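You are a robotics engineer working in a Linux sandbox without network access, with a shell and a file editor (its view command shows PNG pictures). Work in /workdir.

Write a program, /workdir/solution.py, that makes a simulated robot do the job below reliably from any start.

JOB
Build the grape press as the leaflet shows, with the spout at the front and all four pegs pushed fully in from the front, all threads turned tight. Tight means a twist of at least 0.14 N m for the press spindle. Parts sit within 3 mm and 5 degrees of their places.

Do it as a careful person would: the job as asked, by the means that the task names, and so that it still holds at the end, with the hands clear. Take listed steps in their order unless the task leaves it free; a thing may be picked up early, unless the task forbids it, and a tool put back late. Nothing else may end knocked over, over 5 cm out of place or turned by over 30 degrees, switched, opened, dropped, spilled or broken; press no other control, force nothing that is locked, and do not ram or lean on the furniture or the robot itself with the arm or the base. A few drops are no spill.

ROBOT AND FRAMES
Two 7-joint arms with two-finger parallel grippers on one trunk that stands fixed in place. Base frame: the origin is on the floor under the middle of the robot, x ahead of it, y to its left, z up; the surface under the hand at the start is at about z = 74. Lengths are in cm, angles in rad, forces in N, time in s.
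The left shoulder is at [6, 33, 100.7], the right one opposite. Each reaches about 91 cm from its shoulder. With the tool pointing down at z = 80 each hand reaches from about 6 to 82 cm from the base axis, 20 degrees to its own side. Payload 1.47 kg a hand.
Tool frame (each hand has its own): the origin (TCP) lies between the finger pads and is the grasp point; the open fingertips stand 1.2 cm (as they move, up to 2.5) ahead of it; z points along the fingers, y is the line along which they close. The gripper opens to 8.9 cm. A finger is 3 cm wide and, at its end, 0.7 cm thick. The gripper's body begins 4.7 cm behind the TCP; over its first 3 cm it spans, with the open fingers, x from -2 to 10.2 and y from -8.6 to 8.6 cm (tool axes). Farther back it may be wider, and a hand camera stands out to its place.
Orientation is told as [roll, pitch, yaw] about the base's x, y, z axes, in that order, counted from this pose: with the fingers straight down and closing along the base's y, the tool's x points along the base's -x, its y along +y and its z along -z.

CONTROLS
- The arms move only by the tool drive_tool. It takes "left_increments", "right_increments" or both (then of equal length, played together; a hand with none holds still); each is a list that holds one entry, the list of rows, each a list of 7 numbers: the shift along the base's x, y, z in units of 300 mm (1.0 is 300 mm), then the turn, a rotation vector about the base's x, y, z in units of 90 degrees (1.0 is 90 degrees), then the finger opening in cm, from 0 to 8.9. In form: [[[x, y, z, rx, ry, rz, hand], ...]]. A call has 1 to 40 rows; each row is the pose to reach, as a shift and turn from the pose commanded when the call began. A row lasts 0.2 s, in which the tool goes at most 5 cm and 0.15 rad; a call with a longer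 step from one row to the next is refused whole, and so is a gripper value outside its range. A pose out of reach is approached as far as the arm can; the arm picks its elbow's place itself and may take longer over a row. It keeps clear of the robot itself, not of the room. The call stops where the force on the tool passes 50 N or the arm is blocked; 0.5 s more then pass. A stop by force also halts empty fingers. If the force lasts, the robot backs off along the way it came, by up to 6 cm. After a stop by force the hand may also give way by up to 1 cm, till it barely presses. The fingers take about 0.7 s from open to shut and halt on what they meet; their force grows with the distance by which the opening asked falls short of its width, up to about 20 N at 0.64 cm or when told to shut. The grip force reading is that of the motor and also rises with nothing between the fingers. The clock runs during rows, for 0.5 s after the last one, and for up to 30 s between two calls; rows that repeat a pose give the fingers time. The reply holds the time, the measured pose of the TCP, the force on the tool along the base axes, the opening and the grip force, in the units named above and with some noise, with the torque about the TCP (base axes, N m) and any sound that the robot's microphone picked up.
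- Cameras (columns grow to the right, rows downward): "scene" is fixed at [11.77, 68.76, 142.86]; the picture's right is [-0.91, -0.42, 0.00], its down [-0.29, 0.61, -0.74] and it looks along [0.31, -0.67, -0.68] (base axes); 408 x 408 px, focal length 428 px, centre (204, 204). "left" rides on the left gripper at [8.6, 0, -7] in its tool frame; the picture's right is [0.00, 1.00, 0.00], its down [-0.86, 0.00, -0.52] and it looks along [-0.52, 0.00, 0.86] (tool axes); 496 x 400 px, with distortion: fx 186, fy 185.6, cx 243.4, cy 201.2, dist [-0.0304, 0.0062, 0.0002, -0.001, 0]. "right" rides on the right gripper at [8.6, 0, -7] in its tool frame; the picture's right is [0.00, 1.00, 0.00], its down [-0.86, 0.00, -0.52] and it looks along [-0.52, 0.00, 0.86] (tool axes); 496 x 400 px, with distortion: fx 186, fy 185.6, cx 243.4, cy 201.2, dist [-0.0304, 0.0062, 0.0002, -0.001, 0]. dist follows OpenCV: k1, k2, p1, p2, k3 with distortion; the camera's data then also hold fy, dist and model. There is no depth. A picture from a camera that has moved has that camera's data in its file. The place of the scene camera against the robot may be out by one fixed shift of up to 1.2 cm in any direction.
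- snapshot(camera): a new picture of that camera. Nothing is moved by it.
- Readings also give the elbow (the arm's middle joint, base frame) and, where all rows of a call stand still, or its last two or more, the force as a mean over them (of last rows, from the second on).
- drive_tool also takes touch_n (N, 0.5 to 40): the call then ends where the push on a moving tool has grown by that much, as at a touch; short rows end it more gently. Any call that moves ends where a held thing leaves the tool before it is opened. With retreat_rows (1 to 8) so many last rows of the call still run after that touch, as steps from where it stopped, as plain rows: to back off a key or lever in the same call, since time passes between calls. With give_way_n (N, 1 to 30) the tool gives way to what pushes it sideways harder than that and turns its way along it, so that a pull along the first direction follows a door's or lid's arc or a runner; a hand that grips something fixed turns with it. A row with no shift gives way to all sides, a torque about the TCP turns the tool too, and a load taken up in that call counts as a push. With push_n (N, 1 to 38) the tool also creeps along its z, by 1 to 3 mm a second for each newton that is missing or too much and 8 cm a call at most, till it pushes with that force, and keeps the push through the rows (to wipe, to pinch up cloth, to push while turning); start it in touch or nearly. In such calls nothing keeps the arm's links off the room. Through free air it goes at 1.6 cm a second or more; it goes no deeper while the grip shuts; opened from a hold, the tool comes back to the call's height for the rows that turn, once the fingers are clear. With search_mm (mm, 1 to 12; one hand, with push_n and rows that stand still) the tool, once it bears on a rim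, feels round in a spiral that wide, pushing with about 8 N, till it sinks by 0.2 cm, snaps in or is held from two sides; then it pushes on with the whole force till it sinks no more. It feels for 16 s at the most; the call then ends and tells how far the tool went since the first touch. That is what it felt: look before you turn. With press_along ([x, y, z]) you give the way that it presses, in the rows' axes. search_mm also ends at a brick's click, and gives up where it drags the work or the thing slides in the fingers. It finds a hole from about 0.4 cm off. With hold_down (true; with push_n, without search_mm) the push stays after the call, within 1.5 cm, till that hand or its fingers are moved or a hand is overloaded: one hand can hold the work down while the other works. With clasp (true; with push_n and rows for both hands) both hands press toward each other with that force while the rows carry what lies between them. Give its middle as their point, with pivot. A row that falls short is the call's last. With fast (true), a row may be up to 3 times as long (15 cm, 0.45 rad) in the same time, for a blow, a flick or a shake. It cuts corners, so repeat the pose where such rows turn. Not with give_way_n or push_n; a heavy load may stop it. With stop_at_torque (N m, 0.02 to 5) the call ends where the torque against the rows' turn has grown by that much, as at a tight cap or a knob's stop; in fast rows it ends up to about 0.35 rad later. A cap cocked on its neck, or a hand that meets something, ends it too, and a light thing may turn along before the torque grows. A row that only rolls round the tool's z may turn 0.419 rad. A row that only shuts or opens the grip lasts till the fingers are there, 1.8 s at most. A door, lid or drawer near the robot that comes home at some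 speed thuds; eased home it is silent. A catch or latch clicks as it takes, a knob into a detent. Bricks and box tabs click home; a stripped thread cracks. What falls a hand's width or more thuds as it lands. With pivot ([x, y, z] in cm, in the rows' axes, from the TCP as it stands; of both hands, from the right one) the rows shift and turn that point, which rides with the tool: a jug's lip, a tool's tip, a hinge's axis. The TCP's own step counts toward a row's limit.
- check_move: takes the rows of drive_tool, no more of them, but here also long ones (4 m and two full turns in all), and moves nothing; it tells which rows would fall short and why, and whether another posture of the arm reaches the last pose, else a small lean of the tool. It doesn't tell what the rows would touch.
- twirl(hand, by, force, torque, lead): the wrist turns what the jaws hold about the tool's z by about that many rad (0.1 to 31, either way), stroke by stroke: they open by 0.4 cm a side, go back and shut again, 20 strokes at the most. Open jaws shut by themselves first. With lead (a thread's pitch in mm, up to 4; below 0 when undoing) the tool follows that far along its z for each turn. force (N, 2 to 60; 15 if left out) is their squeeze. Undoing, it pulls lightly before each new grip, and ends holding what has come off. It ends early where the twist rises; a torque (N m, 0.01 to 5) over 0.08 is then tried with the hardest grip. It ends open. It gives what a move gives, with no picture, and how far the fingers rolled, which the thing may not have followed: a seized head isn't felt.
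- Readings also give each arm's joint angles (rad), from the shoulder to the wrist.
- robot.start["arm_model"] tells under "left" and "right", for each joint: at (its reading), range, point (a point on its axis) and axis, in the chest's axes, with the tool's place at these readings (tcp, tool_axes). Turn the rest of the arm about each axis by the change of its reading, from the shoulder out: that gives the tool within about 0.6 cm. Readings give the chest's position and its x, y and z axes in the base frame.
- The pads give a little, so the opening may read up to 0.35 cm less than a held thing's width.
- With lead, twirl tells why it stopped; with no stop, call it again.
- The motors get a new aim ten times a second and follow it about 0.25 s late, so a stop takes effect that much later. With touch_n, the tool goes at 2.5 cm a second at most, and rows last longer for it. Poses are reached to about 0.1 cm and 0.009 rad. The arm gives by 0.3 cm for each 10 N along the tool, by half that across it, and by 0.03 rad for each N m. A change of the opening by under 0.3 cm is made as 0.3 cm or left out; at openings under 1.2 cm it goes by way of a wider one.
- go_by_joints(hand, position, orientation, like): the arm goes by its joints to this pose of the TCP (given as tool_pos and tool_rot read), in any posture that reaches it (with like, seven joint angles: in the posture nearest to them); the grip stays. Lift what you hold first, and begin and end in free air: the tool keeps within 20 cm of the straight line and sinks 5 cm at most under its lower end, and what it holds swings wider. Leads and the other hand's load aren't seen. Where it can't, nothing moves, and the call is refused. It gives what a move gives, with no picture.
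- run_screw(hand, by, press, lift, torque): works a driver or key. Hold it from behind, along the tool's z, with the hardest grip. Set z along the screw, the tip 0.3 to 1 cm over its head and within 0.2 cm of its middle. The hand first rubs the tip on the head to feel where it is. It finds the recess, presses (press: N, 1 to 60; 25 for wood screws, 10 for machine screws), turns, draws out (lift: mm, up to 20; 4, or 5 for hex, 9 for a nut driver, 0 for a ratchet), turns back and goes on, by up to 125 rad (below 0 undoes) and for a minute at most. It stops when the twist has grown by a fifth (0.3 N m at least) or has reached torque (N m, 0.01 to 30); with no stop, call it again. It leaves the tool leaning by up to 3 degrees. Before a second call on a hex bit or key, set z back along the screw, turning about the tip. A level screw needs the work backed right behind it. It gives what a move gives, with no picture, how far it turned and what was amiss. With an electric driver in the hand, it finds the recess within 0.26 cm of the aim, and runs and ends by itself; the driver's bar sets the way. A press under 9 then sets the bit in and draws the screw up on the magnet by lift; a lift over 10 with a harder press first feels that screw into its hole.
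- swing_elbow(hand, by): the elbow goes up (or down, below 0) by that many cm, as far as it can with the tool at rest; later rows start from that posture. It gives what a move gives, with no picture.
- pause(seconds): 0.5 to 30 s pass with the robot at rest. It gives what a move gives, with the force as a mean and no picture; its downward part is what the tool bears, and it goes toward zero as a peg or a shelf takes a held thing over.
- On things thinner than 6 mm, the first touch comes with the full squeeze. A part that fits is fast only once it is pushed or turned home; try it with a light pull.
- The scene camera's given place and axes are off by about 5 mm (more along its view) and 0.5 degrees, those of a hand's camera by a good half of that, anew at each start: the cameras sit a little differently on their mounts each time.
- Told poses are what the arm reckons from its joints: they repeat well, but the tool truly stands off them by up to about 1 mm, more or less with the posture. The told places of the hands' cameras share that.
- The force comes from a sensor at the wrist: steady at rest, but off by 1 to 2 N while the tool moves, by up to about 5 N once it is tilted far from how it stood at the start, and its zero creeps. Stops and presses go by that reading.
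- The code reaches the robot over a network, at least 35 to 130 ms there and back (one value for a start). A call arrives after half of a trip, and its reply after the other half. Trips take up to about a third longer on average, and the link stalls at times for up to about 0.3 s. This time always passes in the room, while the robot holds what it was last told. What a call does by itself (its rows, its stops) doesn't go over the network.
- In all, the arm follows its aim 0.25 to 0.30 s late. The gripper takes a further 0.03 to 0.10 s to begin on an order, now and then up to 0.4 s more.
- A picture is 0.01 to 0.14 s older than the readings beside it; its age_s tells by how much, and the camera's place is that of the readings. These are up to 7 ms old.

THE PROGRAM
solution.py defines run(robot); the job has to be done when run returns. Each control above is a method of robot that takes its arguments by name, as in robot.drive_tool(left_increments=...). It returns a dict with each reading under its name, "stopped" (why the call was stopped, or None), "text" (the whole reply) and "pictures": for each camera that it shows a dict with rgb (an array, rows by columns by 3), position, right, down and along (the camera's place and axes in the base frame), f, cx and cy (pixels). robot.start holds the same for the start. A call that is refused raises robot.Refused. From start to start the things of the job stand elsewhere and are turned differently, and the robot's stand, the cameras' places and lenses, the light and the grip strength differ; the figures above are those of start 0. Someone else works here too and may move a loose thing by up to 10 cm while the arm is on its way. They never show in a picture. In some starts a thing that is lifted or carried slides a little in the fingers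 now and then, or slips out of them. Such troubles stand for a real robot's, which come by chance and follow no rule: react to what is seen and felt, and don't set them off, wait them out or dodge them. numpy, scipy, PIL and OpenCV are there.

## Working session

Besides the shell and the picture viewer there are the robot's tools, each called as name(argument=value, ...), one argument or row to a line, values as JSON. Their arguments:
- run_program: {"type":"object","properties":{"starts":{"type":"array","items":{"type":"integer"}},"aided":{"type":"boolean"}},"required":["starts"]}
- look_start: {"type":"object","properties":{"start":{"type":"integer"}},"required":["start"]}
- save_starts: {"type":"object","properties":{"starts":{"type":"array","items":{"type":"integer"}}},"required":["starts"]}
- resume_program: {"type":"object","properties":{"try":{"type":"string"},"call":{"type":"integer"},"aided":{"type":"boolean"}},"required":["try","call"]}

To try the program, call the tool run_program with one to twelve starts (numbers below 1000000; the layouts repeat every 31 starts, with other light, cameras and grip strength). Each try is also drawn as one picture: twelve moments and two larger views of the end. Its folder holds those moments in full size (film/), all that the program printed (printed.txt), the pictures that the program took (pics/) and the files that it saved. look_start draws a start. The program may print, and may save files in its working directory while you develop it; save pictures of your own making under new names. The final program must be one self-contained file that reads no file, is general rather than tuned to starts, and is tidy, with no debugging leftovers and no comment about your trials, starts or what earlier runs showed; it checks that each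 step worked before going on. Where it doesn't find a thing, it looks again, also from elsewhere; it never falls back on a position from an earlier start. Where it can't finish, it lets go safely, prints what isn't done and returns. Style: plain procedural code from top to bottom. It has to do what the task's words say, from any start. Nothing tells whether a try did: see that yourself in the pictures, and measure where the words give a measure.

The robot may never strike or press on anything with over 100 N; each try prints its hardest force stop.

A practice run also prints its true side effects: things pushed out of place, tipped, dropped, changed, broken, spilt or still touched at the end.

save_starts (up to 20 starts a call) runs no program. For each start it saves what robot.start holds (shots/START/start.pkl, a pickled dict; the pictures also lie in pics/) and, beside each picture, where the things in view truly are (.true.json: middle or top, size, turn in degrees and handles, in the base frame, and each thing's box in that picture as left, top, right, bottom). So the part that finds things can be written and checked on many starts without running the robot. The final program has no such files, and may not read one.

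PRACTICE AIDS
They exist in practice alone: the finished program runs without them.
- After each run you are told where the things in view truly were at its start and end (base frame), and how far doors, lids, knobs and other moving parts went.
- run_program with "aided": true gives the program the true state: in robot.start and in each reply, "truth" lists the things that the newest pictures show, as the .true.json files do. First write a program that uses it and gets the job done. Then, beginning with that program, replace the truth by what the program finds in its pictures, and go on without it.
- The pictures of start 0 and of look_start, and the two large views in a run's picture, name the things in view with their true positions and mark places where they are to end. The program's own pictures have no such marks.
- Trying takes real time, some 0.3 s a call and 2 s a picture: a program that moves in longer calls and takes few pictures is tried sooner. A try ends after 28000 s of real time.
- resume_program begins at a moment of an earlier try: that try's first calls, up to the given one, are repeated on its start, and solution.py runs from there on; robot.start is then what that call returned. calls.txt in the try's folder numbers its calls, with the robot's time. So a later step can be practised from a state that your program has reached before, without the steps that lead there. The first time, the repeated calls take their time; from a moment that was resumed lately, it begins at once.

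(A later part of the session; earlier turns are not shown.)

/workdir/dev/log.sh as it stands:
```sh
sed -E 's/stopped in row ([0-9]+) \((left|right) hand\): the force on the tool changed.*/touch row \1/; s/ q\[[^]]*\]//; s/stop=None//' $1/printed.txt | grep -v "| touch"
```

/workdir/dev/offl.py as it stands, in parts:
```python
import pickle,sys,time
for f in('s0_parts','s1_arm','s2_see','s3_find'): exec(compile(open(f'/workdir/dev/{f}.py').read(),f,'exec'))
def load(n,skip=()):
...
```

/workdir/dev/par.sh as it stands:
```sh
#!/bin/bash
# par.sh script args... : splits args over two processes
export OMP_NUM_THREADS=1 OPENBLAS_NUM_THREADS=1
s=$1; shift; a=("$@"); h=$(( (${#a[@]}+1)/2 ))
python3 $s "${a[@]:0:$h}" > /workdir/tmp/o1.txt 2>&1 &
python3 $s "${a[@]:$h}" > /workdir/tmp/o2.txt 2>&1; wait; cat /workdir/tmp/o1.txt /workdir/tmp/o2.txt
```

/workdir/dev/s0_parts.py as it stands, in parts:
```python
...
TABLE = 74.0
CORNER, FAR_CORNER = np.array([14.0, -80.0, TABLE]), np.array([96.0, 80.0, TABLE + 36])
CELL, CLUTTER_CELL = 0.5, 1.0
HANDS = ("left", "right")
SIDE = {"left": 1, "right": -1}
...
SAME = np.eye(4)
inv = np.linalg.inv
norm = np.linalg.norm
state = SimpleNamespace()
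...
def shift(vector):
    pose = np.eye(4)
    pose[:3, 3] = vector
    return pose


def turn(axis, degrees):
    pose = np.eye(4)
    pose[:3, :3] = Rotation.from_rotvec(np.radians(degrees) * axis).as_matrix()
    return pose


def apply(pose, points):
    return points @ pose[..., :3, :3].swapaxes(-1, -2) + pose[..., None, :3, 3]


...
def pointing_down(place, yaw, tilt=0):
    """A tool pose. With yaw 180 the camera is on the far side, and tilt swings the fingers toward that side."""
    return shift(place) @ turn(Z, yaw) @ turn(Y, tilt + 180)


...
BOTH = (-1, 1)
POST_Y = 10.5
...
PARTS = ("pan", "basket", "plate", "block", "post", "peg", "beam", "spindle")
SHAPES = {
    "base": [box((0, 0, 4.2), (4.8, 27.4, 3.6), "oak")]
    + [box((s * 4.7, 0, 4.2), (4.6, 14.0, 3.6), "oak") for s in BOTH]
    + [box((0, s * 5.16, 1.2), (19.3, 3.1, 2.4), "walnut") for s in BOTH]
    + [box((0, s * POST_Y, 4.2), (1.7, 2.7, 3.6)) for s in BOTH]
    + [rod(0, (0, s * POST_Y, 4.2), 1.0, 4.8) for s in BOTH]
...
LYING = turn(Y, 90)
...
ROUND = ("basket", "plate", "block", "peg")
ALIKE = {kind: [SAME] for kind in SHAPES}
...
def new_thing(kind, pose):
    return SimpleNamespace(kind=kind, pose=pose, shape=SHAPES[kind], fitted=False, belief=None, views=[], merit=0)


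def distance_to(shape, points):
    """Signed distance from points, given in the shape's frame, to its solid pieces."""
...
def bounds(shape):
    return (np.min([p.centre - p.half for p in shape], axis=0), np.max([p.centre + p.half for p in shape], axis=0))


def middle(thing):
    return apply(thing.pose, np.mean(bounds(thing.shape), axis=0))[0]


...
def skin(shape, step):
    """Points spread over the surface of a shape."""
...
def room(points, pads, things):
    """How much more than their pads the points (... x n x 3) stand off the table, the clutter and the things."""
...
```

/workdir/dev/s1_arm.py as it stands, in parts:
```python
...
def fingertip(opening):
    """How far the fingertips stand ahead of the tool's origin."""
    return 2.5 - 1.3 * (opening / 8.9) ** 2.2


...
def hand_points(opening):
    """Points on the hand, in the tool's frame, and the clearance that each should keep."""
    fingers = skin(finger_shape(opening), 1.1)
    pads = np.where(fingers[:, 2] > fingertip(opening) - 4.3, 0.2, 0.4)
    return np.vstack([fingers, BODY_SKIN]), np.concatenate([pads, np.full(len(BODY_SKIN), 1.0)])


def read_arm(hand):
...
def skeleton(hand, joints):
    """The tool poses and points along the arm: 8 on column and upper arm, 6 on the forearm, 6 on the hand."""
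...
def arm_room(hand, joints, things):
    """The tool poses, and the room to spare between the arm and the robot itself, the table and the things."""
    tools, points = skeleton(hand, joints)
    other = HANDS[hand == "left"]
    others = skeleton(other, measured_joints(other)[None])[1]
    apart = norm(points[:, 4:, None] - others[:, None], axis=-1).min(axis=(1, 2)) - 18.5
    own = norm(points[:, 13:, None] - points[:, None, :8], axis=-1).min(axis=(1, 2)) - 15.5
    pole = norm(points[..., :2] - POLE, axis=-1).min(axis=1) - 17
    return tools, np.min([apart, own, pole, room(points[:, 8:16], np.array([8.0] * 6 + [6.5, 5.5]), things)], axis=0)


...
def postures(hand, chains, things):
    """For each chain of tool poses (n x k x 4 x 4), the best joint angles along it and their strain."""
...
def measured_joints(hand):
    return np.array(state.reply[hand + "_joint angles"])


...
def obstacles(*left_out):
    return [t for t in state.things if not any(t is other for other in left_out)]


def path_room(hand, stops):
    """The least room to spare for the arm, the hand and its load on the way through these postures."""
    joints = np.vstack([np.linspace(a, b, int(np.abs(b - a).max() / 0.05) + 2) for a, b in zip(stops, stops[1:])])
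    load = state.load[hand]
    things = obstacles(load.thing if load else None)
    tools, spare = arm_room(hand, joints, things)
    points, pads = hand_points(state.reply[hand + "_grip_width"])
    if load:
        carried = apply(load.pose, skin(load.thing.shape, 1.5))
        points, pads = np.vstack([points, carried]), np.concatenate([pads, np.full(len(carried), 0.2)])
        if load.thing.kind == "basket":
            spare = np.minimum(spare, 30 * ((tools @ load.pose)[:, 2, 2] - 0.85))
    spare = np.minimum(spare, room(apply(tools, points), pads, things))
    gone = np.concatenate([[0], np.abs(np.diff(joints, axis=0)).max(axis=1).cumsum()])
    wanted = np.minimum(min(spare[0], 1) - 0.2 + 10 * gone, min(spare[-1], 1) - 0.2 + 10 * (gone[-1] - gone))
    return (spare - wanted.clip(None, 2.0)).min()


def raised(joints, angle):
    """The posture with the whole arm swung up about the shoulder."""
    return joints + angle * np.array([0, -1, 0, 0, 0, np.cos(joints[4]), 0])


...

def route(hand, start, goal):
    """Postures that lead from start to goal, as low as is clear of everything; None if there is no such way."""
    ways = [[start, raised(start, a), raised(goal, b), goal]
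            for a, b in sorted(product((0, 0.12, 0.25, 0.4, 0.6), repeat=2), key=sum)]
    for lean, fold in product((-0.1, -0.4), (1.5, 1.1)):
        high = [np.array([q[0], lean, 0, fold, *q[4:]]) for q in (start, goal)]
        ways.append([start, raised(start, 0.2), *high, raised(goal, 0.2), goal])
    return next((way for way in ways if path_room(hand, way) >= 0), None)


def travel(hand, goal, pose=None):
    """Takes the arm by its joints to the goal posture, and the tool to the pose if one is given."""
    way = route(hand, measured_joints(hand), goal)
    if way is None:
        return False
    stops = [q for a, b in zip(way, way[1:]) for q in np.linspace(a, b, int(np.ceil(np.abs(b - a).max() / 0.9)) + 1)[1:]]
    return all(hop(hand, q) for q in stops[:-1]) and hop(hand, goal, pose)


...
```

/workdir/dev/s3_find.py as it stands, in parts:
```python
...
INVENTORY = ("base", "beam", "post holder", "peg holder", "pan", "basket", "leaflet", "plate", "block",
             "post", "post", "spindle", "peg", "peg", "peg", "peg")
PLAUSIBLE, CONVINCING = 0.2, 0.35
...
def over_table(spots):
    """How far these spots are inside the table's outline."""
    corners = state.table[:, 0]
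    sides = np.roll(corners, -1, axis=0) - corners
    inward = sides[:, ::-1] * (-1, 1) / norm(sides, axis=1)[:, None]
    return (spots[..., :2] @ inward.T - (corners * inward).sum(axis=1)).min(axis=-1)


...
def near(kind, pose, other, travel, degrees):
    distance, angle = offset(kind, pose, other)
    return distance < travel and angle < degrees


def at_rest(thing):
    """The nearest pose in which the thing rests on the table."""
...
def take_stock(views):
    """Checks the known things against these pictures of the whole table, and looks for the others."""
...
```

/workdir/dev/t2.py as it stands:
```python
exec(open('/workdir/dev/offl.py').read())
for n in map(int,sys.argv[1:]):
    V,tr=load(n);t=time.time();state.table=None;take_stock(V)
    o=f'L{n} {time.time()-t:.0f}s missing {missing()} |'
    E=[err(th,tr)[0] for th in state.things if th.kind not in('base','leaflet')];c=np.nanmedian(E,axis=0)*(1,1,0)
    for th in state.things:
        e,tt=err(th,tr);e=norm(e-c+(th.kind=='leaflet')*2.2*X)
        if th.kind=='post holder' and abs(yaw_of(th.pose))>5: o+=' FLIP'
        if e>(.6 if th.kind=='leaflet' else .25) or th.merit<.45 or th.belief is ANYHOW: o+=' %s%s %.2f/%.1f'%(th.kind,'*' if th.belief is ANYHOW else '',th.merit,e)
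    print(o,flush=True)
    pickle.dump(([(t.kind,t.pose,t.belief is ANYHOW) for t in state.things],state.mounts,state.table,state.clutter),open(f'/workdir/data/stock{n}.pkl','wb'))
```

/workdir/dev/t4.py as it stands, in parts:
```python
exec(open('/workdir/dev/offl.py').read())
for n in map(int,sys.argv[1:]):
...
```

```bash
cd /workdir && sed -i 's/^INVENTORY = .*/INVENTORY = ("base", "beam", "post holder", "peg holder", "pan", "basket", "leaflet", "plate", "post", "post", "spindle",/; s/^             "post", "post", "spindle", "peg", "peg", "peg", "peg")/             "peg", "peg", "peg", "peg", "block")/' dev/s3_find.py
sed -n '/^def run/,$p' dev/exp14.py; grep -n "peg" -A12 dev/exp14.py | sed -n 1,60p; bash dev/log.sh runs/016_start0 | tail -32 | cut -c1-200
```

```text
def run(robot):
    init(robot); h='right'
    goj('left',TP([35,45,108],180))
    B=np.array([50.05,-12.0,80.])
    pan=frame(rz(111*D),[41.2,-35.7,74]); g=TP([6.35,0,0.6],90,0,0); g=frame(ry(8.5*D),[6.3,0,0.7])@TP([0,0,2.5],90)
    pick(h,pan@g,3.0,'pan'); truth('pan')
    P=frame(np.eye(3),B)@g
    move(h,up(tool(h),10)); move(h,up(P,3))
    move(h,up(P,-1),step=0.3,touch_n=3,tag='down'); still(h,2,g=2.0); move(h,up(tool(h),12)); truth('pan')
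    bk=frame(rz(-30*D),[60.1,-24.4,74]); g=TP([4.8,0,7.5-2.0+2.5],-90)
    pick(h,bk@g,3.0,'basket')
    P=frame(rz(-90*D),B+[0,0,0.4])@g
    move(h,up(tool(h),10)); move(h,up(P,3))
    move(h,up(P,-1),step=0.3,touch_n=3,tag='down'); still(h,2,g=2.4); move(h,up(tool(h),12))
    g=TP([0,0,1.5+2.3],180); 
    pick(h,frame(np.eye(3),[39,-60.3,74])@g,5.0,'plate')
    P=frame(np.eye(3),B+[0,0,7.5+0.4])@g
    move(h,up(tool(h),16)); move(h,up(P,2))
    move(h,up(P,-5),step=0.3,touch_n=3,tag='down'); still(h,2,g=4.4); move(h,up(tool(h),12))
    g=TP([0,0,0.6+2.2],180); 
    pick(h,frame(np.eye(3),[57.7,-48,74])@g,6.0,'block')
    P=frame(np.eye(3),[B[0],B[1],89])@g
    move(h,up(tool(h),18)); move(h,up(P,2))
    move(h,up(P,-1),step=0.3,touch_n=3,tag='down'); still(h,2,g=6); move(h,up(tool(h),12)); truth('block')
    move(h,TP([35,-50,108],180)); goj(h,TP([25,-62,110],160))
    h='left'
    for L,s in ((frame(rz(178.8*D)@rx(90*D),[68.4,6.6,75.6]),-1),(frame(rz(-67.3*D)@rx(90*D),[31.5,31.2,75.6]),1)):
        T=frame(rz(90*D),B+[0,s*10.5,6.2])
        P=TP(T[:3,3]+[-1.6,0,3.8],180,75 if s<0 else 60); g=inv(T)@P
        c=[L@frame(S,[0,0,0])@g for S in (np.eye(3),rz(np.pi),rx(np.pi),ry(np.pi))]
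        c=[G for G in c if G[2,2]<0]
        G=max(c,key=lambda G:G[1,2] if s<0 else -G[0,2])
        if s<0:
            still(h,1,g=5.4); goj(h,TP([55,10,105],90)); move(h,up(G,7)); move(h,G,step=1); still(h,2,g=0); move(h,shift(G,np.array([-2,0,16]))); move(h,shift(G,np.array([-8,8,28])))
        else:
            pick(h,G,5.4,'post%d'%s); move(h,up(tool(h),25))
        move(h,TP([48,5,110],180,30)); goj(h,up(P,16)); move(h,up(P,4.2),tag='over'); snap(h,'post_over%d'%s)
        move(h,up(P,-0.5),step=0.3,touch_n=5,tag='down'); still(h,2,g=5.4); move(h,tool(h)@frame(np.eye(3),[0,0,-5])); move(h,up(tool(h),14)); truth('press post')
        move(h,TP([45,15,112],180,0))

    H=frame(rz(-32.3*D),[34.65,12.4,74])
    def peg(k,s,z):
        L=H@frame(np.eye(3),[-2.75,k,2.4])
        g=TP([-1.4,0,-0.5],180,45)@frame(np.eye(3),[0,0,-2.5])
        goj(h,TP([40,10,105],180))
        pick(h,L@g,3.2,'peg%d'%k)
        P=frame(np.eye(3),B+[-2.4,s*10.5,z])@g
        X=lambda d:shift(P,np.array([d,0,0]))
        move(h,up(tool(h),10+z)); move(h,up(X(-7),5)); move(h,X(-6.3),tag='before'); snap(h,'peg_before%d'%k)
        move(h,X(0.3),step=0.3,touch_n=5,tag='in')
        for f in (12,18,25):
            still(h,10,push_n=f,press_along=[1,0,0],tag='push%d'%f)
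        snap(h,'peg_in%d'%k)
        still(h,2,g=3.2); move(h,tool(h)@frame(np.eye(3),[0,0,-6])); move(h,up(tool(h),10))
        move(h,TP([38,0,108],180,20)); truth('walnut')
    peg(-6.9,-1,-1.8); peg(-2.3,1,-1.8)
    h='left'
    L=frame(rz(-3.55*D),[48.25,27.5,74]); g=TP([0,0,1.0+2.2],90)
    pick(h,L@g,6.6,'beam')
    P=frame(np.eye(3),B+[0,0,12.4])@g
    move(h,up(tool(h),25)); move(h,up(P,4.2)); snap(h,'beam_over'); truth('beam')
    move(h,up(P,-0.5),step=0.3,touch_n=5,tag='down'); still(h,5,push_n=10,tag='push'); still(h,2,g=6.6); move(h,up(tool(h),5)); truth('beam'); move(h,TP([40,10,110],180))
    peg(2.3,-1,14.2); peg(6.9,1,14.2)
    h='left'
    L=frame(rz(2*D),[69.6,21.45,74]); g=TP([0,0,7.6+2.3],90)
    goj(h,TP([60,21,105],92)); still(h,1,g=5.2); move(h,up(L@g,6)); move(h,L@g,step=1); snap(h,'sp_at'); still(h,2,g=0,tag='closed'); move(h,up(tool(h),3)); still(h,3,tag='weigh'); snap(h,'sp_held')
    P=frame(rz(180*D),[B[0],B[1],96.2])@g
    move(h,TP([55,20,112],90));move(h,TP([52,0,112],180)); move(h,up(P,1.0),tag='over'); snap(h,'sp_over'); truth('spindle')
    move(h,up(P,-6),step=0.3,touch_n=4,tag='down'); truth('spindle'); snap(h,'sp_down')
    for k in range(12):
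        r=drive(h,[[0,0,0,0,0,-(i+1)*np.pi/16/(np.pi/2),0] for i in range(16)],push_n=4,stop_at_torque=0.1,tag='turn'); truth('spindle'); truth('plate')
        if r['stopped']: break
        still(h,2,g=4.4); move(h,up(tool(h),3.2)); drive(h,[[0,0,0,0,0,(i+1)*np.pi/8/(np.pi/2),4.4] for i in range(8)]); move(h,up(tool(h),-3.2),step=1); still(h,2,g=0)
    still(h,4,tag='hold')
    print(W.last['text'])
129:    def peg(k,s,z):
130-        L=H@frame(np.eye(3),[-2.75,k,2.4])
131-        g=TP([-1.4,0,-0.5],180,45)@frame(np.eye(3),[0,0,-2.5])
132-        goj(h,TP([40,10,105],180))
133:        pick(h,L@g,3.2,'peg%d'%k)
134-        P=frame(np.eye(3),B+[-2.4,s*10.5,z])@g
135-        X=lambda d:shift(P,np.array([d,0,0]))
136:        move(h,up(tool(h),10+z)); move(h,up(X(-7),5)); move(h,X(-6.3),tag='before'); snap(h,'peg_before%d'%k)
137-        move(h,X(0.3),step=0.3,touch_n=5,tag='in')
138-        for f in (12,18,25):
139-            still(h,10,push_n=f,press_along=[1,0,0],tag='push%d'%f)
140:        snap(h,'peg_in%d'%k)
141-        still(h,2,g=3.2); move(h,tool(h)@frame(np.eye(3),[0,0,-6])); move(h,up(tool(h),10))
142-        move(h,TP([38,0,108],180,20)); truth('walnut')
143:    peg(-6.9,-1,-1.8); peg(-2.3,1,-1.8)
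144-    h='left'
145-    L=frame(rz(-3.55*D),[48.25,27.5,74]); g=TP([0,0,1.0+2.2],90)
146-    pick(h,L@g,6.6,'beam')
147-    P=frame(np.eye(3),B+[0,0,12.4])@g
148-    move(h,up(tool(h),25)); move(h,up(P,4.2)); snap(h,'beam_over'); truth('beam')
149-    move(h,up(P,-0.5),step=0.3,touch_n=5,tag='down'); still(h,5,push_n=10,tag='push'); still(h,2,g=6.6); move(h,up(tool(h),5)); truth('beam'); move(h,TP([40,10,110],180))
150:    peg(2.3,-1,14.2); peg(6.9,1,14.2)
151-    h='left'
152-    L=frame(rz(2*D),[69.6,21.45,74]); g=TP([0,0,7.6+2.3],90)
153-    goj(h,TP([60,21,105],92)); still(h,1,g=5.2); move(h,up(L@g,6)); move(h,L@g,step=1); snap(h,'sp_at'); still(h,2,g=0,tag='closed'); move(h,up(tool(h),3)); still(h,3,tag='weigh'); snap(h,'sp_held')
154-    P=frame(rz(180*D),[B[0],B[1],96.2])@g
155-    move(h,TP([55,20,112],90));move(h,TP([52,0,112],180)); move(h,up(P,1.0),tag='over'); snap(h,'sp_over'); truth('spindle')
156-    move(h,up(P,-6),step=0.3,touch_n=4,tag='down'); truth('spindle'); snap(h,'sp_down')
157-    for k in range(12):
158-        r=drive(h,[[0,0,0,0,0,-(i+1)*np.pi/16/(np.pi/2),0] for i in range(16)],push_n=4,stop_at_torque=0.1,tag='turn'); truth('spindle'); truth('plate')
159-        if r['stopped']: break
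160-        still(h,2,g=4.4); move(h,up(tool(h),3.2)); drive(h,[[0,0,0,0,0,(i+1)*np.pi/8/(np.pi/2),4.4] for i in range(8)]); move(h,up(tool(h),-3.2),step=1); still(h,2,g=0)
161-    still(h,4,tag='hold')
162-    print(W.last['text'])
   truth [([49.9, -11.9, 96.4], -89.0, 0, [91.6, 101.3])]
[more] t476.1 p[49.94, -11.97, 100.51] r[-0.002, -0.002, 1.302] F[0.1, 0.1, 0.5] M[-0.05, -0.02, 0.24] w3.11 gf19.8 
   truth [([49.9, -11.9, 96.4], -91.0, 0, [91.6, 101.3])]
[more] t477.6 p[49.95, -11.96, 100.53] r[-0.002, -0.002, 1.242] F[-0.1, 0.3, 0.7] M[-0.04, -0.02, 0.26] w3.15 gf19.1 
   truth [([50.0, -11.9, 96.4], -91.0, 0, [91.6, 101.3])]
[more] t479.1 p[49.95, -11.97, 100.54] r[-0.002, -0.002, 1.182] F[-0.2, 0.2, 1.0] M[-0.06, -0.02, 0.23] w3.15 gf19.7 
   truth [([50.0, -11.9, 96.4], -91.0, 0, [91.6, 101.3])]
[more] t480.6 p[50.0, -11.96, 100.56] r[0.002, 0.003, 1.115] F[0.8, 0.8, 0.7] M[-0.05, -0.05, 0.14] w3.15 gf20.5 
   truth [([50.0, -11.9, 96.4], -91.0, 0, [91.6, 101.3])]
[more] t482.8 p[49.85, -11.99, 100.55] r[-0.002, 0.003, 1.059] F[0.0, -0.8, 0.6] M[-0.07, -0.06, 0.14] w3.15 gf20.0 
   truth [([49.9, -11.9, 96.4], -91.0, 0, [91.5, 101.3])]
[more] t484.3 p[49.93, -11.94, 100.59] r[-0.003, 0.002, 1.004] F[1.5, 0.7, 0.8] M[-0.03, -0.05, 0.37] w3.11 gf19.9 
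   truth [([49.9, -11.9, 96.4], -91.0, 0, [91.6, 101.3])]
[more] t485.8 p[49.93, -11.92, 100.58] r[-0.003, 0.002, 0.974] F[0.0, 0.4, 0.5] M[-0.04, 0.01, 1.25] w3.26 gf19.8 
   truth [([49.9, -11.9, 96.4], -91.0, 0, [91.6, 101.3])]
[more] t487.3 p[49.94, -11.92, 100.56] r[-0.003, 0.002, 0.918] F[0.0, 0.3, 0.7] M[-0.08, 0.06, 1.36] w3.51 gf20.0 
   truth [([49.9, -11.9, 96.4], -91.0, 0, [91.6, 101.3])]
[more] t488.8 p[49.96, -11.89, 100.54] r[-0.003, 0.002, 0.859] F[-0.7, 0.1, 0.7] M[-0.02, -0.02, 1.54] w3.85 gf20.2 
   truth [([50.0, -11.9, 96.4], -91.0, 0, [91.6, 101.3])]
[more] t490.3 p[49.93, -11.87, 100.48] r[-0.004, 0.002, 0.805] F[1.6, 1.1, 0.8] M[-0.05, 0.04, 1.75] w4.14 gf20.4 
   truth [([49.9, -11.9, 96.4], -91.0, 0, [91.6, 101.3])]
[more] t492.6 p[49.93, -11.91, 100.44] r[-0.002, 0.002, 0.752] F[-0.4, 0.3, 0.6] M[-0.02, 0.0, 2.01] w4.51 gf20.6 
   truth [([49.9, -11.9, 96.4], -91.0, 0, [91.6, 101.3])]
[more] t494.9 p[49.95, -11.89, 100.43] r[0.002, 0.002, 0.703] F[0.4, 3.0, -0.8] M[-0.09, 0.01, 2.3] w4.88 gf20.5 
   truth [([50.0, -12.0, 96.4], -91.0, 0, [91.6, 101.3])]
[more] t496.4 p[49.91, -11.93, 100.44] r[0.001, 0.003, 0.655] F[0.1, 0.7, -2.2] M[-0.06, 0.0, 2.79] w5.29 gf19.8 
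   truth [([49.9, -12.0, 96.4], -91.0, 0, [91.6, 101.3])]
[more] t497.9 p[49.9, -11.92, 100.44] r[0.004, 0.003, 0.616] F[0.2, 1.4, -2.8] M[-0.1, -0.01, 3.39] w5.62 gf19.5 
   truth [([49.9, -12.0, 96.4], -91.0, 0, [91.6, 101.3])]
[more] t499.4 p[49.89, -11.92, 100.42] r[0.003, 0.003, 0.576] F[0.0, 0.6, -3.1] M[-0.01, -0.01, 4.02] w5.99 gf20.1 
   truth [([49.9, -12.0, 96.4], -91.0, 1, [91.6, 101.3])]
   truth [([49.9, -12.0, 94.4], 88.0, 1, [92.5, 96.3])]
```

```bash
cd /workdir && cat > dev/s4_plan.py <<'EOF'

# ---------------------------------------------------------------- planning how to take and place a part

GAP = 1.6  # how much wider than a part the fingers open
STANDOFF = 7.0  # how far back the hand halts to look at a part
LIFT = 4.0
HOVER = 0.8  # how far short of touching a part halts before it is put in
DOWN = turn(Y, 180)


def grips(frame, width, tilts=(0,), depths=(0,), cost=0.0):
    """Ways to grip a part at a frame of its own, along whose z the fingers point and along whose y they close."""
    return [SimpleNamespace(pose=frame @ turn(Y, tilt) @ turn(Z, flip) @ shift((depth - fingertip(width)) * Z),
                            width=width, cost=cost + max(depths) - depth)
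            for tilt, flip, depth in product(tilts, (0, 180), depths)]


def unhindered(kind, candidates):
    """The grips in which only the pads touch the part."""
    return [grip for grip in candidates
            if distance_to(SHAPES[kind], apply(grip.pose, hand_points(grip.width + 0.6)[0])).min() > 0.2]


WALL = DOWN @ turn(Z, 90)
HUB_GRIPS = grips(shift(7.6 * Z) @ WALL, 3.2)
GRIPS = {
    "pan": [grip for angle in (0, 60, -60, 120, -120) for grip in grips(
        turn(Z, angle) @ shift((6.3, 0, 0.75)) @ turn(Y, 8.5) @ WALL, 0.5, depths=(0, -0.4), cost=abs(angle) / 200)],
    "basket": grips(shift((4.7, 0, 5.5)) @ WALL, 1.07),
    "plate": grips(shift(1.6 * Z) @ DOWN, 3.15),
    "block": grips(shift(0.5 * Z) @ DOWN, 4.2),
    "post": unhindered("post", [grip for z in (0, 2.2, 4.4) for spin, width in ((0, 3.6), (90, 3.2)) for grip in grips(
        shift(z * Z) @ turn(Z, spin), width, range(15, 181, 15), (1.0, 0.6, 0.2), z / 15)]),
    "peg": [grip for z in (-1.3, -1.7) for grip in grips(shift(z * Z), 1.8, (30, 45, 60, 75, 90), (0.6, 0.3), -1.3 - z)],
    "beam": [grip for y in (0, 2.5, 5) for grip in grips(
        shift((0, y, 1.8)) @ WALL, 4.8, (-30, -15, 0, 15, 30), (1.0, 0.2), y / 4)],
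    "spindle": HUB_GRIPS + unhindered("spindle", [grip for z in (4.7, 5.4) for spin in (0, 30, -30, 90) for grip in grips(
        shift(z * Z) @ turn(Z, spin), 2.05, (75, 90, 105, 120, 135), (0.8, 0.5), 1.0)]),
}
TWINS = {**ALIKE, **{kind: [turn(Z, angle) for angle in range(0, 360, 15)] for kind in ROUND}}


def goal_at(pose, depth, way=-Z):
    """A place for a part, which it enters along the way, from that depth before it."""
    return SimpleNamespace(pose=pose, depth=depth, way=way)


def hand_room(poses, widths, things):
    """The room to spare round the open hand in each of the poses."""
    spare = np.zeros(len(poses))
    for width in set(widths):
        points, pads = hand_points(width + GAP)
        spare[widths == width] = room(apply(poses[widths == width], points), pads, things)
    return spare


def workable(options, hands, things):
    """For each option and hand that can follow its chain of tool poses clear of the things, a costed copy."""
    options = [option for option in options if option.chain[1][2, 2] < 0.1]
    if not options:
        return []
    chains = np.array([option.chain for option in options])
    widths = np.array([option.grip.width for option in options])
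    nearby = [t for t in things if norm(chains[:, 1, :3, 3] - middle(t), axis=1).min() < SIZE[t.kind] + 28]
    spare = np.full(len(options), 1.0)
    for share, end in product((0, 0.35, 1), (0, 2)):
        clear = spare > 0
        if share or not end:
            poses = (1 - share) * chains[clear, 1] + share * chains[clear, end]
            spare[clear] = np.minimum(spare[clear], hand_room(poses, widths[clear], nearby) + share * 0.2)
    found = []
    for hand in hands:
        wrists = chains[:, 1, :3, 3] - 25 * chains[:, 1, :3, 2]
        chosen = np.flatnonzero((spare > 0) & (norm(wrists - state.arms[hand].points[1], axis=1) < 72))
        if len(chosen):
            for k, joints, cost in zip(chosen, *postures(hand, chains[chosen], things)):
                cost += 1.5 * (1 - spare[k]) ** 2 + (1 + chains[k, 1, 2, 2]) ** 2
                if np.isfinite(cost):
                    found.append(SimpleNamespace(**vars(options[k]), hand=hand, joints=joints, cost=cost))
    return found


def ways_to_take(thing, things, candidates=None):
    """The ways in which a hand can come to the part, grip it and lift it."""
    options = []
    for grip, twin in product(candidates or GRIPS[thing.kind], TWINS[thing.kind]):
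        pose = thing.pose @ twin @ grip.pose
        if thing.kind == "beam" or abs(pose[2, 1]) < 0.6:
            options.append(SimpleNamespace(grip=grip, twin=twin,
                                           chain=[pose @ shift(-STANDOFF * Z), pose, shift(LIFT * Z) @ pose]))
    return workable(options, HANDS, things)


def ways_to_place(kind, takes, goals, things):
    """The ways in which the hands, with the grips of these takes, can put the part in and draw back."""
    options = []
    for grip, twin, goal in product({id(take.grip): take.grip for take in takes}.values(), TWINS[kind], goals):
        pose = goal.pose @ twin @ grip.pose
        options.append(SimpleNamespace(grip=grip, twin=twin, goal=goal, chain=[
            shift(-(goal.depth + HOVER) * goal.way) @ pose, pose, pose @ shift(-STANDOFF * Z)]))
    return workable(options, {take.hand for take in takes}, things)


def in_the_way(thing, poses, things):
    """Whether the part, in these poses, would run into one of the things that lie about."""
    points = np.vstack([apply(pose, skin(thing.shape, 0.8)) for pose in poses])
    return any(distance_to(t.shape, apply(inv(t.pose), points)).min() < 0 for t in things if not t.fitted)


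def plan_transfer(thing, goals, things):
    """The best way to take the part and the way to put it in at one of the goals; None if there is none."""
    goals = [goal for goal in goals if not in_the_way(
        thing, [shift(-back * goal.way) @ goal.pose for back in np.linspace(0, goal.depth + HOVER + 1, 5)], things)]
    if not goals or in_the_way(thing, [shift(rise * Z) @ thing.pose for rise in (1.5, 2.5, LIFT)], things):
        return None
    takes = ways_to_take(thing, things)
    pairs = [(take.cost + place.cost + take.grip.cost + 0.1 * np.abs(take.joints[2] - place.joints[0]).sum(), take, place)
             for place in ways_to_place(thing.kind, takes, goals, things) for take in takes
             if take.hand == place.hand and take.grip is place.grip]
    for cost, take, place in sorted(pairs, key=lambda pair: pair[0])[:12]:
        load = SimpleNamespace(thing=thing, pose=inv(take.grip.pose))
        if route(take.hand, take.joints[2], place.joints[0], take.grip.width, load, things):
            return SimpleNamespace(thing=thing, take=take, place=place, cost=cost)
    return None


def free_spots(thing):
    """Spots on the table with room round them for the part, the best first."""
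    spots = np.array([(x, y, TABLE + 2) for x in range(30, 72, 3) for y in range(-60, 61, 3)])
    spare = np.min([distance_to(t.shape, apply(inv(t.pose), spots)) for t in obstacles(thing)] + [
        over_table(spots) + 2, state.clutter[tuple(((spots - CORNER) / CLUTTER_CELL).astype(int).T)]], axis=0)
    spare -= SIZE[thing.kind]
    ahead = apply(inv(fitted("base")[0].pose), spots)
    usable = (spare > 1) & ((ahead[:, 0] > 0) | (np.abs(ahead[:, 1]) > POST_Y + SIZE[thing.kind] + 5))
    worth = spare.clip(None, 7) - 0.08 * norm(spots - middle(thing), axis=1) - 0.1 * np.abs(spots[:, 0] - 50)
    chosen = []
    for spot in spots[usable][np.argsort(-worth[usable])]:
        if all(norm(spot - other) > 10 for other in chosen):
            chosen.append(spot)
    return chosen


def plan_aside(thing, goals=()):
    """A plan to put the part down on a free spot; with goals, such that it can be taken on to one of them."""
    things = obstacles(thing)
    rest = at_rest(thing)
    rest = shift((*-apply(rest, np.mean(bounds(thing.shape), axis=0))[0, :2], 0)) @ rest
    for spot in free_spots(thing)[:4]:
        poses = [shift((*spot[:2], 0)) @ turn(Z, yaw) @ rest for yaw in range(0, 360, 360 if thing.kind in ROUND[:3] else 45)]
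        poses = [pose for pose in poses if not goals or plan_transfer(new_thing(thing.kind, pose), goals, things)]
        plan = plan_transfer(thing, [goal_at(pose, 1.0) for pose in poses], things)
        if plan:
            return plan
    return None


def plan_step(parts, goals):
    """A plan to put one of the parts in or, failing that, one that makes way for it or gives a better hold on it."""
    plans = [plan for plan in (plan_transfer(part, goals, obstacles(part)) for part in parts) if plan]
    if plans:
        return min(plans, key=lambda plan: plan.cost)
    for part in parts:
        sites = np.array([middle(part)] + [goal.pose[:3, 3] for goal in goals])
        for other in obstacles(part):
            if other.kind in PARTS and not other.fitted and distance_to(other.shape, apply(inv(other.pose), sites)).min() < 16:
                plan = plan_transfer(part, goals, obstacles(part, other)) and plan_aside(other)
                if plan:
                    return plan
    return next(filter(None, (plan_aside(part, goals) for part in parts)), None)


def fitted(kind):
    return [thing for thing in state.things if thing.kind == kind and thing.fitted]


def places(kind):
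    """The places on the press, as far as it is built, where the next part of this kind may go."""
    base = fitted("base")[0].pose

    def centred(host, height):
        centre = np.mean([middle(thing) for thing in fitted(host)], axis=0)
        return shift((*centre[:2] - base[:2, 3], height)) @ base

    if kind == "post":
        goals = [goal_at(base @ shift((0, s * POST_Y, 12.2)), 3.5) for s in BOTH]
    elif kind == "peg":
        level = fitted("beam")[0].pose @ shift(1.8 * Z) if fitted("beam") else base @ shift(4.2 * Z)
        level = level @ turn(Z, 180 * (level[0, 0] < 0))
        goals = [goal_at(level @ shift((-3.4, s * POST_Y, 0)) @ LYING, 4.6, level[:3, 0]) for s in BOTH]
    else:
        host, height, depth = {"pan": ("base", 6.0, 1.5), "basket": ("base", 6.4, 2.0), "plate": ("basket", 11.6, 2.6),
                               "block": ("plate", 15.0, 1.2), "beam": ("post", 18.4, 3.5),
                               "spindle": ("beam", 20.3, 2.0)}[kind]
        goals = [goal_at(centred(host, height), depth)]
    if kind == "spindle":
        goals = [goal_at(goals[0].pose @ turn(Z, yaw), goals[0].depth) for yaw in range(0, 180, 30)]
    return [goal for goal in goals if not any(near(kind, goal.pose, t.pose, 4, 181) for t in fitted(kind))]
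EOF
python3 - <<'EOF'
s=open('/workdir/dev/s1_arm.py').read()
old=s[s.index('def path_room('):s.index('def raised(')]
new='''def path_room(hand, stops, opening, load, things):
    """The least room to spare for the arm, the hand and its load on the way through these postures."""
    joints = np.vstack([np.linspace(a, b, int(np.abs(b - a).max() / 0.05) + 2) for a, b in zip(stops, stops[1:])])
    tools, spare = arm_room(hand, joints, things)
    points, pads = hand_points(opening)
    if load:
        carried = apply(load.pose, skin(load.thing.shape, 1.5))
        points, pads = np.vstack([points, carried]), np.concatenate([pads, np.full(len(carried), 0.2)])
        if load.thing.kind == "basket":
            spare = np.minimum(spare, 30 * ((tools @ load.pose)[:, 2, 2] - 0.85))
    spare = np.minimum(spare, room(apply(tools, points), pads, things))
    gone = np.concatenate([[0], np.abs(np.diff(joints, axis=0)).max(axis=1).cumsum()])
    wanted = np.minimum(min(spare[0], 1) - 0.2 + 10 * gone, min(spare[-1], 1) - 0.2 + 10 * (gone[-1] - gone))
    return (spare - wanted.clip(None, 2.0)).min()


'''
s=s.replace(old,new)
s=s.replace('def route(hand, start, goal):','def route(hand, start, goal, opening, load, things):')
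s=s.replace('if path_room(hand, way) >= 0','if path_room(hand, way, opening, load, things) >= 0')
s=s.replace('''    way = route(hand, measured_joints(hand), goal)
''','''    load = state.load[hand]
    way = route(hand, measured_joints(hand), goal, state.reply[hand + "_grip_width"], load, obstacles(load and load.thing))
''')
old=s[s.index('    other = HANDS[hand == "left"]'):s.index('    own = norm(')]
s=s.replace(old,'''    apart = norm(points[:, 4:, None] - state.idle[HANDS[hand == "left"]], axis=-1).min(axis=(1, 2)) - 18.5
''')
open('/workdir/dev/s1_arm.py','w').write(s)
s=open('/workdir/dev/offl.py').read()
s=s.replace("'s3_find')","'s3_find','s4_plan')")
open('/workdir/dev/offl.py','w').write(s)
EOF
cat >> dev/offl.py <<'EOF'
def fake_robot():
    st=pickle.load(open('/workdir/shots/0/start.pkl','rb'));state.robot=SimpleNamespace(start=st);state.reply=st
    state.arms={h:read_arm(h) for h in HANDS};state.idle={h:np.full((1,3),999.) for h in HANDS};state.load={h:None for h in HANDS}
    state.parked={h:postures(h,pointing_down((24,SIDE[h]*80,112),180+SIDE[h]*69)[None,None],[])[0][0,0] for h in HANDS}
    state.idle={h:skeleton(h,state.parked[h][None])[1][0] for h in HANDS}
def load_world(n):
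    ths,state.mounts,state.table,state.clutter=pickle.load(open(f'/workdir/data/stock{n}.pkl','rb'))
    state.things=[new_thing(k,p) for k,p,a in ths];b=state.things[0];b.fitted=True;b.pose=b.pose@turn(Z,180*(b.pose[0,0]<0));fake_robot()
def tdesc(p): return 'tilt%3.0f dir%4.0f cam%s'%(np.degrees(np.arccos(np.clip(-p[2,2],-1,1))),np.degrees(np.arctan2(p[1,2],p[0,2])),p[:3,0].round(1))
EOF
cat > dev/t5.py <<'EOF'
exec(open('/workdir/dev/offl.py').read())
print({k:len(v) for k,v in GRIPS.items()})
for n in map(int,sys.argv[1:]):
    load_world(n);print('L',n,middle(state.things[0]))
    for kind in ("pan","basket","plate","block","post","post","peg","peg","beam","peg","peg","spindle"):
        for tries in range(4):
            t=time.time();goals=places(kind);p=plan_step([x for x in state.things if x.kind==kind and not x.fitted],goals)
            if not p: print('  ',kind,'NO PLAN');th=[x for x in state.things if x.kind==kind and not x.fitted][0];th.pose=goals[0].pose;th.fitted=True;break
            done=any(p.place.goal is g for g in goals)
            print('  ',kind,'' if done else 'ASIDE %s to %s'%(p.thing.kind,p.place.goal.pose[:2,3]),p.take.hand[0],'%.1f=%.1f+%.1f+%.1f'%(p.cost,p.take.cost,p.place.cost,p.take.grip.cost),tdesc(p.take.chain[1]),'->',tdesc(p.place.chain[1]),'%.0fs'%(time.time()-t), '' if route(p.take.hand,state.parked[p.take.hand],p.take.joints[0],p.take.grip.width+GAP,None,state.things) else 'NO ROUTE',flush=True)
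            p.thing.pose=p.place.goal.pose@p.place.twin@(shift(Z) if done and kind=='peg' else SAME)
            if done: p.thing.fitted=True;break
EOF
dev/par.sh dev/t5.py 0 6
```

```text
Still running in the background as job /tmp/bash_jobs.1000/a562fc2da788 (pid 3712).
```

```bash
cat /workdir/tmp/o1.txt /workdir/tmp/o2.txt; free -m; top -bn1 | head -12
```

```text
{'pan': 20, 'basket': 2, 'plate': 2, 'block': 2, 'post': 295, 'peg': 40, 'beam': 60, 'spindle': 85}
L 0 [ 50.07 -11.91  77.5 ]
   pan  r 1.3=0.4+0.0+0.4 tilt  8 dir -69 cam[0.9 0.4 0. ] -> tilt  8 dir 180 cam[-0. -1.  0.] 0s 
   basket ASIDE basket to [ 63. -33.] r 0.0=0.0+0.0+0.0 tilt  0 dir 158 cam[ 0.9  0.4 -0. ] -> tilt  0 dir -81 cam[ 1.   0.2 -0. ] 20s 
   basket  r 0.1=0.0+0.0+0.0 tilt  0 dir -81 cam[ 1.   0.2 -0. ] -> tilt  0 dir -82 cam[ 0.9  0.5 -0. ] 0s 
   plate  r 0.5=0.0+0.3+0.0 tilt  0 dir  83 cam[-0.7 -0.7 -0. ] -> tilt  0 dir -82 cam[ 0.3 -1.   0. ] 0s 
   block  r 0.4=0.3+0.0+0.0 tilt  0 dir -54 cam[ 0.2  1.  -0. ] -> tilt  0 dir -82 cam[-0.5  0.9 -0. ] 0s 
   post  r 2.3=0.2+1.2+0.3 tilt  0 dir  23 cam[0.9 0.4 0. ] -> tilt 90 dir  -0 cam[ 0. -0. -1.] 19s 
   post ASIDE spindle to [63. 45.] l 0.2=0.0+0.0+0.0 tilt  0 dir  32 cam[ 0. -1. -0.] -> tilt  0 dir   2 cam[ 0. -1.  0.] 21s 
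   post  l 3.2=1.0+1.2+0.5 tilt 30 dir -91 cam[ 0.   0.9 -0.5] -> tilt 60 dir  -0 cam[ 0.5 -0.   0.9] 2s 
   peg  r 2.5=1.5+0.2+0.7 tilt 22 dir -75 cam[ 0.9 -0.5  0.3] -> tilt 47 dir -69 cam[1.  0.2 0.2] 13s 
   peg ASIDE peg to [ 40.36 -33.84] r 3.5=1.6+0.5+0.7 tilt 15 dir-119 cam[-0.8  0.5 -0. ] -> tilt  3 dir -32 cam[ 0.8 -0.5  0.1] 448s 
   peg  r 1.8=0.5+0.6+0.3 tilt  3 dir -32 cam[ 0.8 -0.5  0.1] -> tilt 60 dir  90 cam[-1.  0. -0.] 22s 
   beam  l 0.4=0.0+0.0+0.0 tilt  0 dir  89 cam[-0.1 -1.  -0. ] -> tilt  0 dir -82 cam[-0. -1.  0.] 2s 
   peg  r 2.9=1.7+0.1+0.7 tilt 34 dir  -8 cam[-0.7  0.6 -0.5] -> tilt 33 dir  24 cam[-0.9  0.1 -0.5] 12s 
   peg NO PLAN
   spindle  l 2.1=0.3+0.4+1.0 tilt 60 dir   2 cam[0.5 0.  0.9] -> tilt 60 dir -60 cam[ 0.2 -0.4  0.9] 0s 
{'pan': 20, 'basket': 2, 'plate': 2, 'block': 2, 'post': 295, 'peg': 40, 'beam': 60, 'spindle': 85}
L 6 [49.91  2.96 77.5 ]
   pan NO PLAN
   basket ASIDE post to [ 57. -51.] r 1.5=0.0+0.2+0.8 tilt 14 dir  97 cam[0.9 0.4 0.1] -> tilt 30 dir-110 cam[-0.3 -0.8  0.5] 10s 
   basket  r 0.2=0.0+0.0+0.0 tilt  0 dir-165 cam[-0.3 -0.9  0. ] -> tilt  0 dir -53 cam[ 0.3 -1.   0. ] 0s 
   plate  l 0.6=0.0+0.3+0.0 tilt  0 dir 103 cam[-0.9 -0.5 -0. ] -> tilt  0 dir -53 cam[-0.5 -0.9  0. ] 1s 
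   block NO PLAN
   post  l 0.4=0.0+0.0+0.1 tilt 30 dir 163 cam[ 0.8 -0.3 -0.5] -> tilt 30 dir 180 cam[ 0.9 -0.  -0.5] 14s 
   post ASIDE post to [ 51. -48.] r 1.1=0.2+0.2+0.5 tilt 15 dir  70 cam[-0.3 -0.9 -0.3] -> tilt 15 dir  70 cam[-0.3 -0.9 -0.3] 72s 
   post  r 2.3=0.3+0.6+0.8 tilt 30 dir-110 cam[-0.3 -0.8  0.5] -> tilt 60 dir  -0 cam[-0.5  0.  -0.9] 8s 
   peg  r 3.2=1.9+0.6+0.7 tilt 22 dir -62 cam[ 0.9 -0.3  0.3] -> tilt 33 dir -62 cam[1.  0.1 0.2] 18s NO ROUTE
   peg  l 3.8=1.7+0.5+0.7 tilt 42 dir  21 cam[-0.7  0.5 -0.4] -> tilt 33 dir  24 cam[-0.9  0.1 -0.5] 27s 
   beam  l 0.3=0.0+0.0+0.0 tilt  0 dir  87 cam[ 1. -0.  0.] -> tilt  0 dir -53 cam[-0. -1.  0.] 1s 
   peg  l 3.0=1.8+0.3+0.7 tilt 21 dir -63 cam[-0.9  0.3 -0.3] -> tilt 47 dir -69 cam[-1.  -0.2 -0.2] 8s 
   peg NO PLAN
   spindle  r 4.0=1.3+0.7+1.3 tilt  8 dir-149 cam[ 0.8  0.5 -0.1] -> tilt 75 dir  -0 cam[ 0.3 -0.   1. ] 1s 
               total        used        free      shared  buff/cache   available
Mem:            3984         316        3656          13         232        3668
Swap:              0           0           0
top - 16:47:46 up  3:08,  0 users,  load average: 0.56, 0.98, 1.05
Tasks: 80 total, 1 running, 79 sleep, 0 d-sleep, 0 stopped, 0 zombie
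%Cpu(s):  0.0 us,  0.0 sy,  0.0 ni,100.0 id,  0.0 wa,  0.0 hi,  0.0 si,  0.0 st 
MiB Mem :   3984.7 total,   3653.0 free,    318.8 used,    234.1 buff/cache     
MiB Swap:      0.0 total,      0.0 free,      0.0 used.   3665.9 avail Mem 

  PID USER      PR  NI    VIRT    RES    SHR S  %CPU  %MEM     TIME+ COMMAND
    1 root      10 -10   64932  12932   9888 S   0.0   0.3   0:32.46 process_a+
    2 root      20   0       0      0      0 S   0.0   0.0   0:00.00 kthreadd
    3 root      20   0       0      0      0 S   0.0   0.0   0:00.00 pool_work+
    4 root       0 -20       0      0      0 I   0.0   0.0   0:00.00 kworker/R+
    5 root       0 -20       0      0      0 I   0.0   0.0   0:00.00 kworker/R+
```

```bash
cd /workdir && cat >> dev/offl.py <<'EOF'
ORDER=("pan","basket","plate","block","post","post","peg","peg","beam","peg","peg","spindle")
def advance(k):
    for kind in ORDER[:k]:
        th=[x for x in state.things if x.kind==kind and not x.fitted][0];th.pose=places(kind)[0].pose@(shift(Z) if kind=='peg' else SAME);th.fitted=True
def limiter(pose,width,things):
    pts,pads=hand_points(width+GAP);P=apply(pose,pts)
    c=[((P[:,2]-TABLE-pads).min(),'table'),(room(P+0,pads,[]),'clutter/table')]+[((distance_to(t.shape,apply(inv(t.pose),P))-pads).min(),t.kind) for t in things]
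    return min(c,key=lambda x:x[0])
def why(options,things,hands=HANDS,top=4):
    options=[o for o in options if o.chain[1][2,2]<.1]
    L=[min([limiter(p,o.grip.width,things) for p in o.chain[:]],key=lambda x:x[0]) for o in options]
    ok=[o for o,l in zip(options,L) if l[0]>0]
    print('    options',len(options),'clear',len(ok),'best',[(round(float(l[0]),2),l[1],tdesc(o.chain[1])) for l,o in sorted(zip(L,options),key=lambda x:-x[0][0])[:top]])
    if ok: print('    ik',{h:int(np.isfinite(postures(h,np.array([o.chain for o in ok]),things)[1]).sum()) for h in hands})
def diagnose(thing,goals,things=None):
    global workable
    things=obstacles(thing) if things is None else things;w=workable
    def spy(o,h,t):
        why(o[::max(1,len(o)//1500)],t,h);r=w(o,h,t);print('    workable',len(r));return r
    workable=spy
    print('  in the way',[in_the_way(thing,[shift(-b*g.way)@g.pose for b in np.linspace(0,g.depth+HOVER+1,5)],things) for g in goals],'buried',in_the_way(thing,[shift(r*Z)@thing.pose for r in (1.5,2.5,4)],things))
    print('  plan',bool(plan_transfer(thing,goals,things)));workable=w
def loose(kind): return [x for x in state.things if x.kind==kind and not x.fitted]
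EOF
cat > dev/t6.py <<'EOF'
exec(open('/workdir/dev/offl.py').read())
for a in sys.argv[1:]:
    n,k,i=map(int,a.split(','));load_world(n);advance(k);kind=ORDER[k];th=loose(kind)[i];print('L',n,kind,middle(th))
    diagnose(th,places(kind))
EOF
timeout 500 dev/par.sh dev/t6.py 0,1,0 0,7,0 0,10,0 6,0,0 6,3,0 0,4,0
```

```text
L 0 basket [ 60.19 -24.26  77.75]
  in the way [False] buried False
    options 48 clear 42 best [(3.0, 'clutter/table', 'tilt  0 dir 158 cam[-0.4  0.9  0. ]'), (3.0, 'clutter/table', 'tilt  0 dir 158 cam[-0.6  0.8  0. ]'), (3.0, 'clutter/table', 'tilt  0 dir 158 cam[-0.8  0.6  0. ]'), (3.0, 'clutter/table', 'tilt  0 dir 158 cam[-0.9  0.4  0. ]')]
    ik {'left': 0, 'right': 39}
    workable 39
    options 48 clear 48 best [(3.0, 'clutter/table', 'tilt  0 dir -82 cam[ 0.  1. -0.]'), (3.0, 'clutter/table', 'tilt  0 dir -82 cam[-0.3  1.  -0. ]'), (3.0, 'clutter/table', 'tilt  0 dir -82 cam[-0.5  0.9 -0. ]'), (3.0, 'clutter/table', 'tilt  0 dir -82 cam[-0.7  0.7 -0. ]')]
    ik {'right': 45}
    workable 45
  plan False
L 0 peg [32.62 11.06 76.47]
  in the way [False] buried False
    options 200 clear 32 best [(0.81, 'peg', 'tilt 61 dir -32 cam[ 0.4 -0.3  0.9]'), (0.71, 'peg holder', 'tilt 46 dir -32 cam[ 0.6 -0.4  0.7]'), (0.69, 'table', 'tilt 61 dir -32 cam[ 0.4 -0.3  0.9]'), (0.64, 'peg', 'tilt 61 dir -32 cam[ 0.4 -0.3  0.9]')]
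    ik {'left': 4, 'right': 1}
    workable 5
    options 52 clear 10 best [(0.77, 'base', 'tilt 41 dir -41 cam[-0.9 -0.2 -0.4]'), (0.77, 'base', 'tilt 41 dir -41 cam[0.9 0.2 0.4]'), (0.71, 'base', 'tilt 41 dir -41 cam[-0.9 -0.2 -0.4]'), (0.71, 'base', 'tilt 41 dir -41 cam[0.9 0.2 0.4]')]
    ik {'left': 10, 'right': 10}
    workable 20
  plan True
L 0 peg [30.16  7.16 76.48]
  in the way [False] buried False
    options 200 clear 34 best [(0.84, 'table', 'tilt 61 dir -32 cam[ 0.4 -0.3  0.9]'), (0.71, 'peg holder', 'tilt 46 dir -32 cam[ 0.6 -0.4  0.7]'), (0.69, 'table', 'tilt 61 dir -32 cam[ 0.4 -0.3  0.9]'), (0.66, 'peg holder', 'tilt 61 dir -32 cam[ 0.4 -0.3  0.9]')]
    ik {'left': 4, 'right': 3}
    workable 7
    options 26 clear 24 best [(1.11, 'beam', 'tilt 33 dir  24 cam[-0.9  0.1 -0.5]'), (1.11, 'beam', 'tilt 64 dir  56 cam[-0.9  0.4 -0.3]'), (1.11, 'beam', 'tilt 90 dir -60 cam[-0.9 -0.5  0. ]'), (1.11, 'beam', 'tilt 33 dir  24 cam[ 0.9 -0.1  0.5]')]
    ik {'left': 23, 'right': 24}
    workable 47
  plan True
L 6 pan [ 38.56 -13.42  75.  ]
  in the way [True] buried False
  plan False
L 6 block [ 72.02 -38.88  75.15]
  in the way [False] buried False
    options 48 clear 0 best [(-2.0, 'clutter/table', 'tilt  0 dir -11 cam[-1.  0. -0.]'), (-2.0, 'clutter/table', 'tilt  0 dir -11 cam[-1.  -0.2 -0. ]'), (-2.0, 'clutter/table', 'tilt  0 dir -11 cam[-0.9 -0.5 -0. ]'), (-2.0, 'clutter/table', 'tilt  0 dir -11 cam[-0.7 -0.7 -0. ]')]
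    workable 0
    options 0 clear 0 best []
    workable 0
  plan False
L 0 post [68.39  6.7  75.6 ]
  in the way [False, False] buried False
    options 308 clear 110 best [(1.42, 'table', 'tilt  0 dir -14 cam[ 0.  1. -0.]'), (1.42, 'table', 'tilt  0 dir -14 cam[-0. -1.  0.]'), (1.03, 'table', 'tilt 15 dir  89 cam[0.  1.  0.3]'), (1.03, 'table', 'tilt 15 dir  89 cam[-0.  -1.  -0.3]')]
    ik {'left': 61, 'right': 71}
    workable 132
    options 428 clear 316 best [(2.77, 'basket', 'tilt 30 dir  -0 cam[-0.9  0.  -0.5]'), (2.77, 'basket', 'tilt 30 dir 180 cam[ 0.9 -0.  -0.5]'), (2.77, 'basket', 'tilt 30 dir  -0 cam[-0.9  0.  -0.5]'), (2.77, 'basket', 'tilt 30 dir 180 cam[ 0.9 -0.  -0.5]')]
    ik {'left': 91, 'right': 108}
    workable 199
  plan False
```

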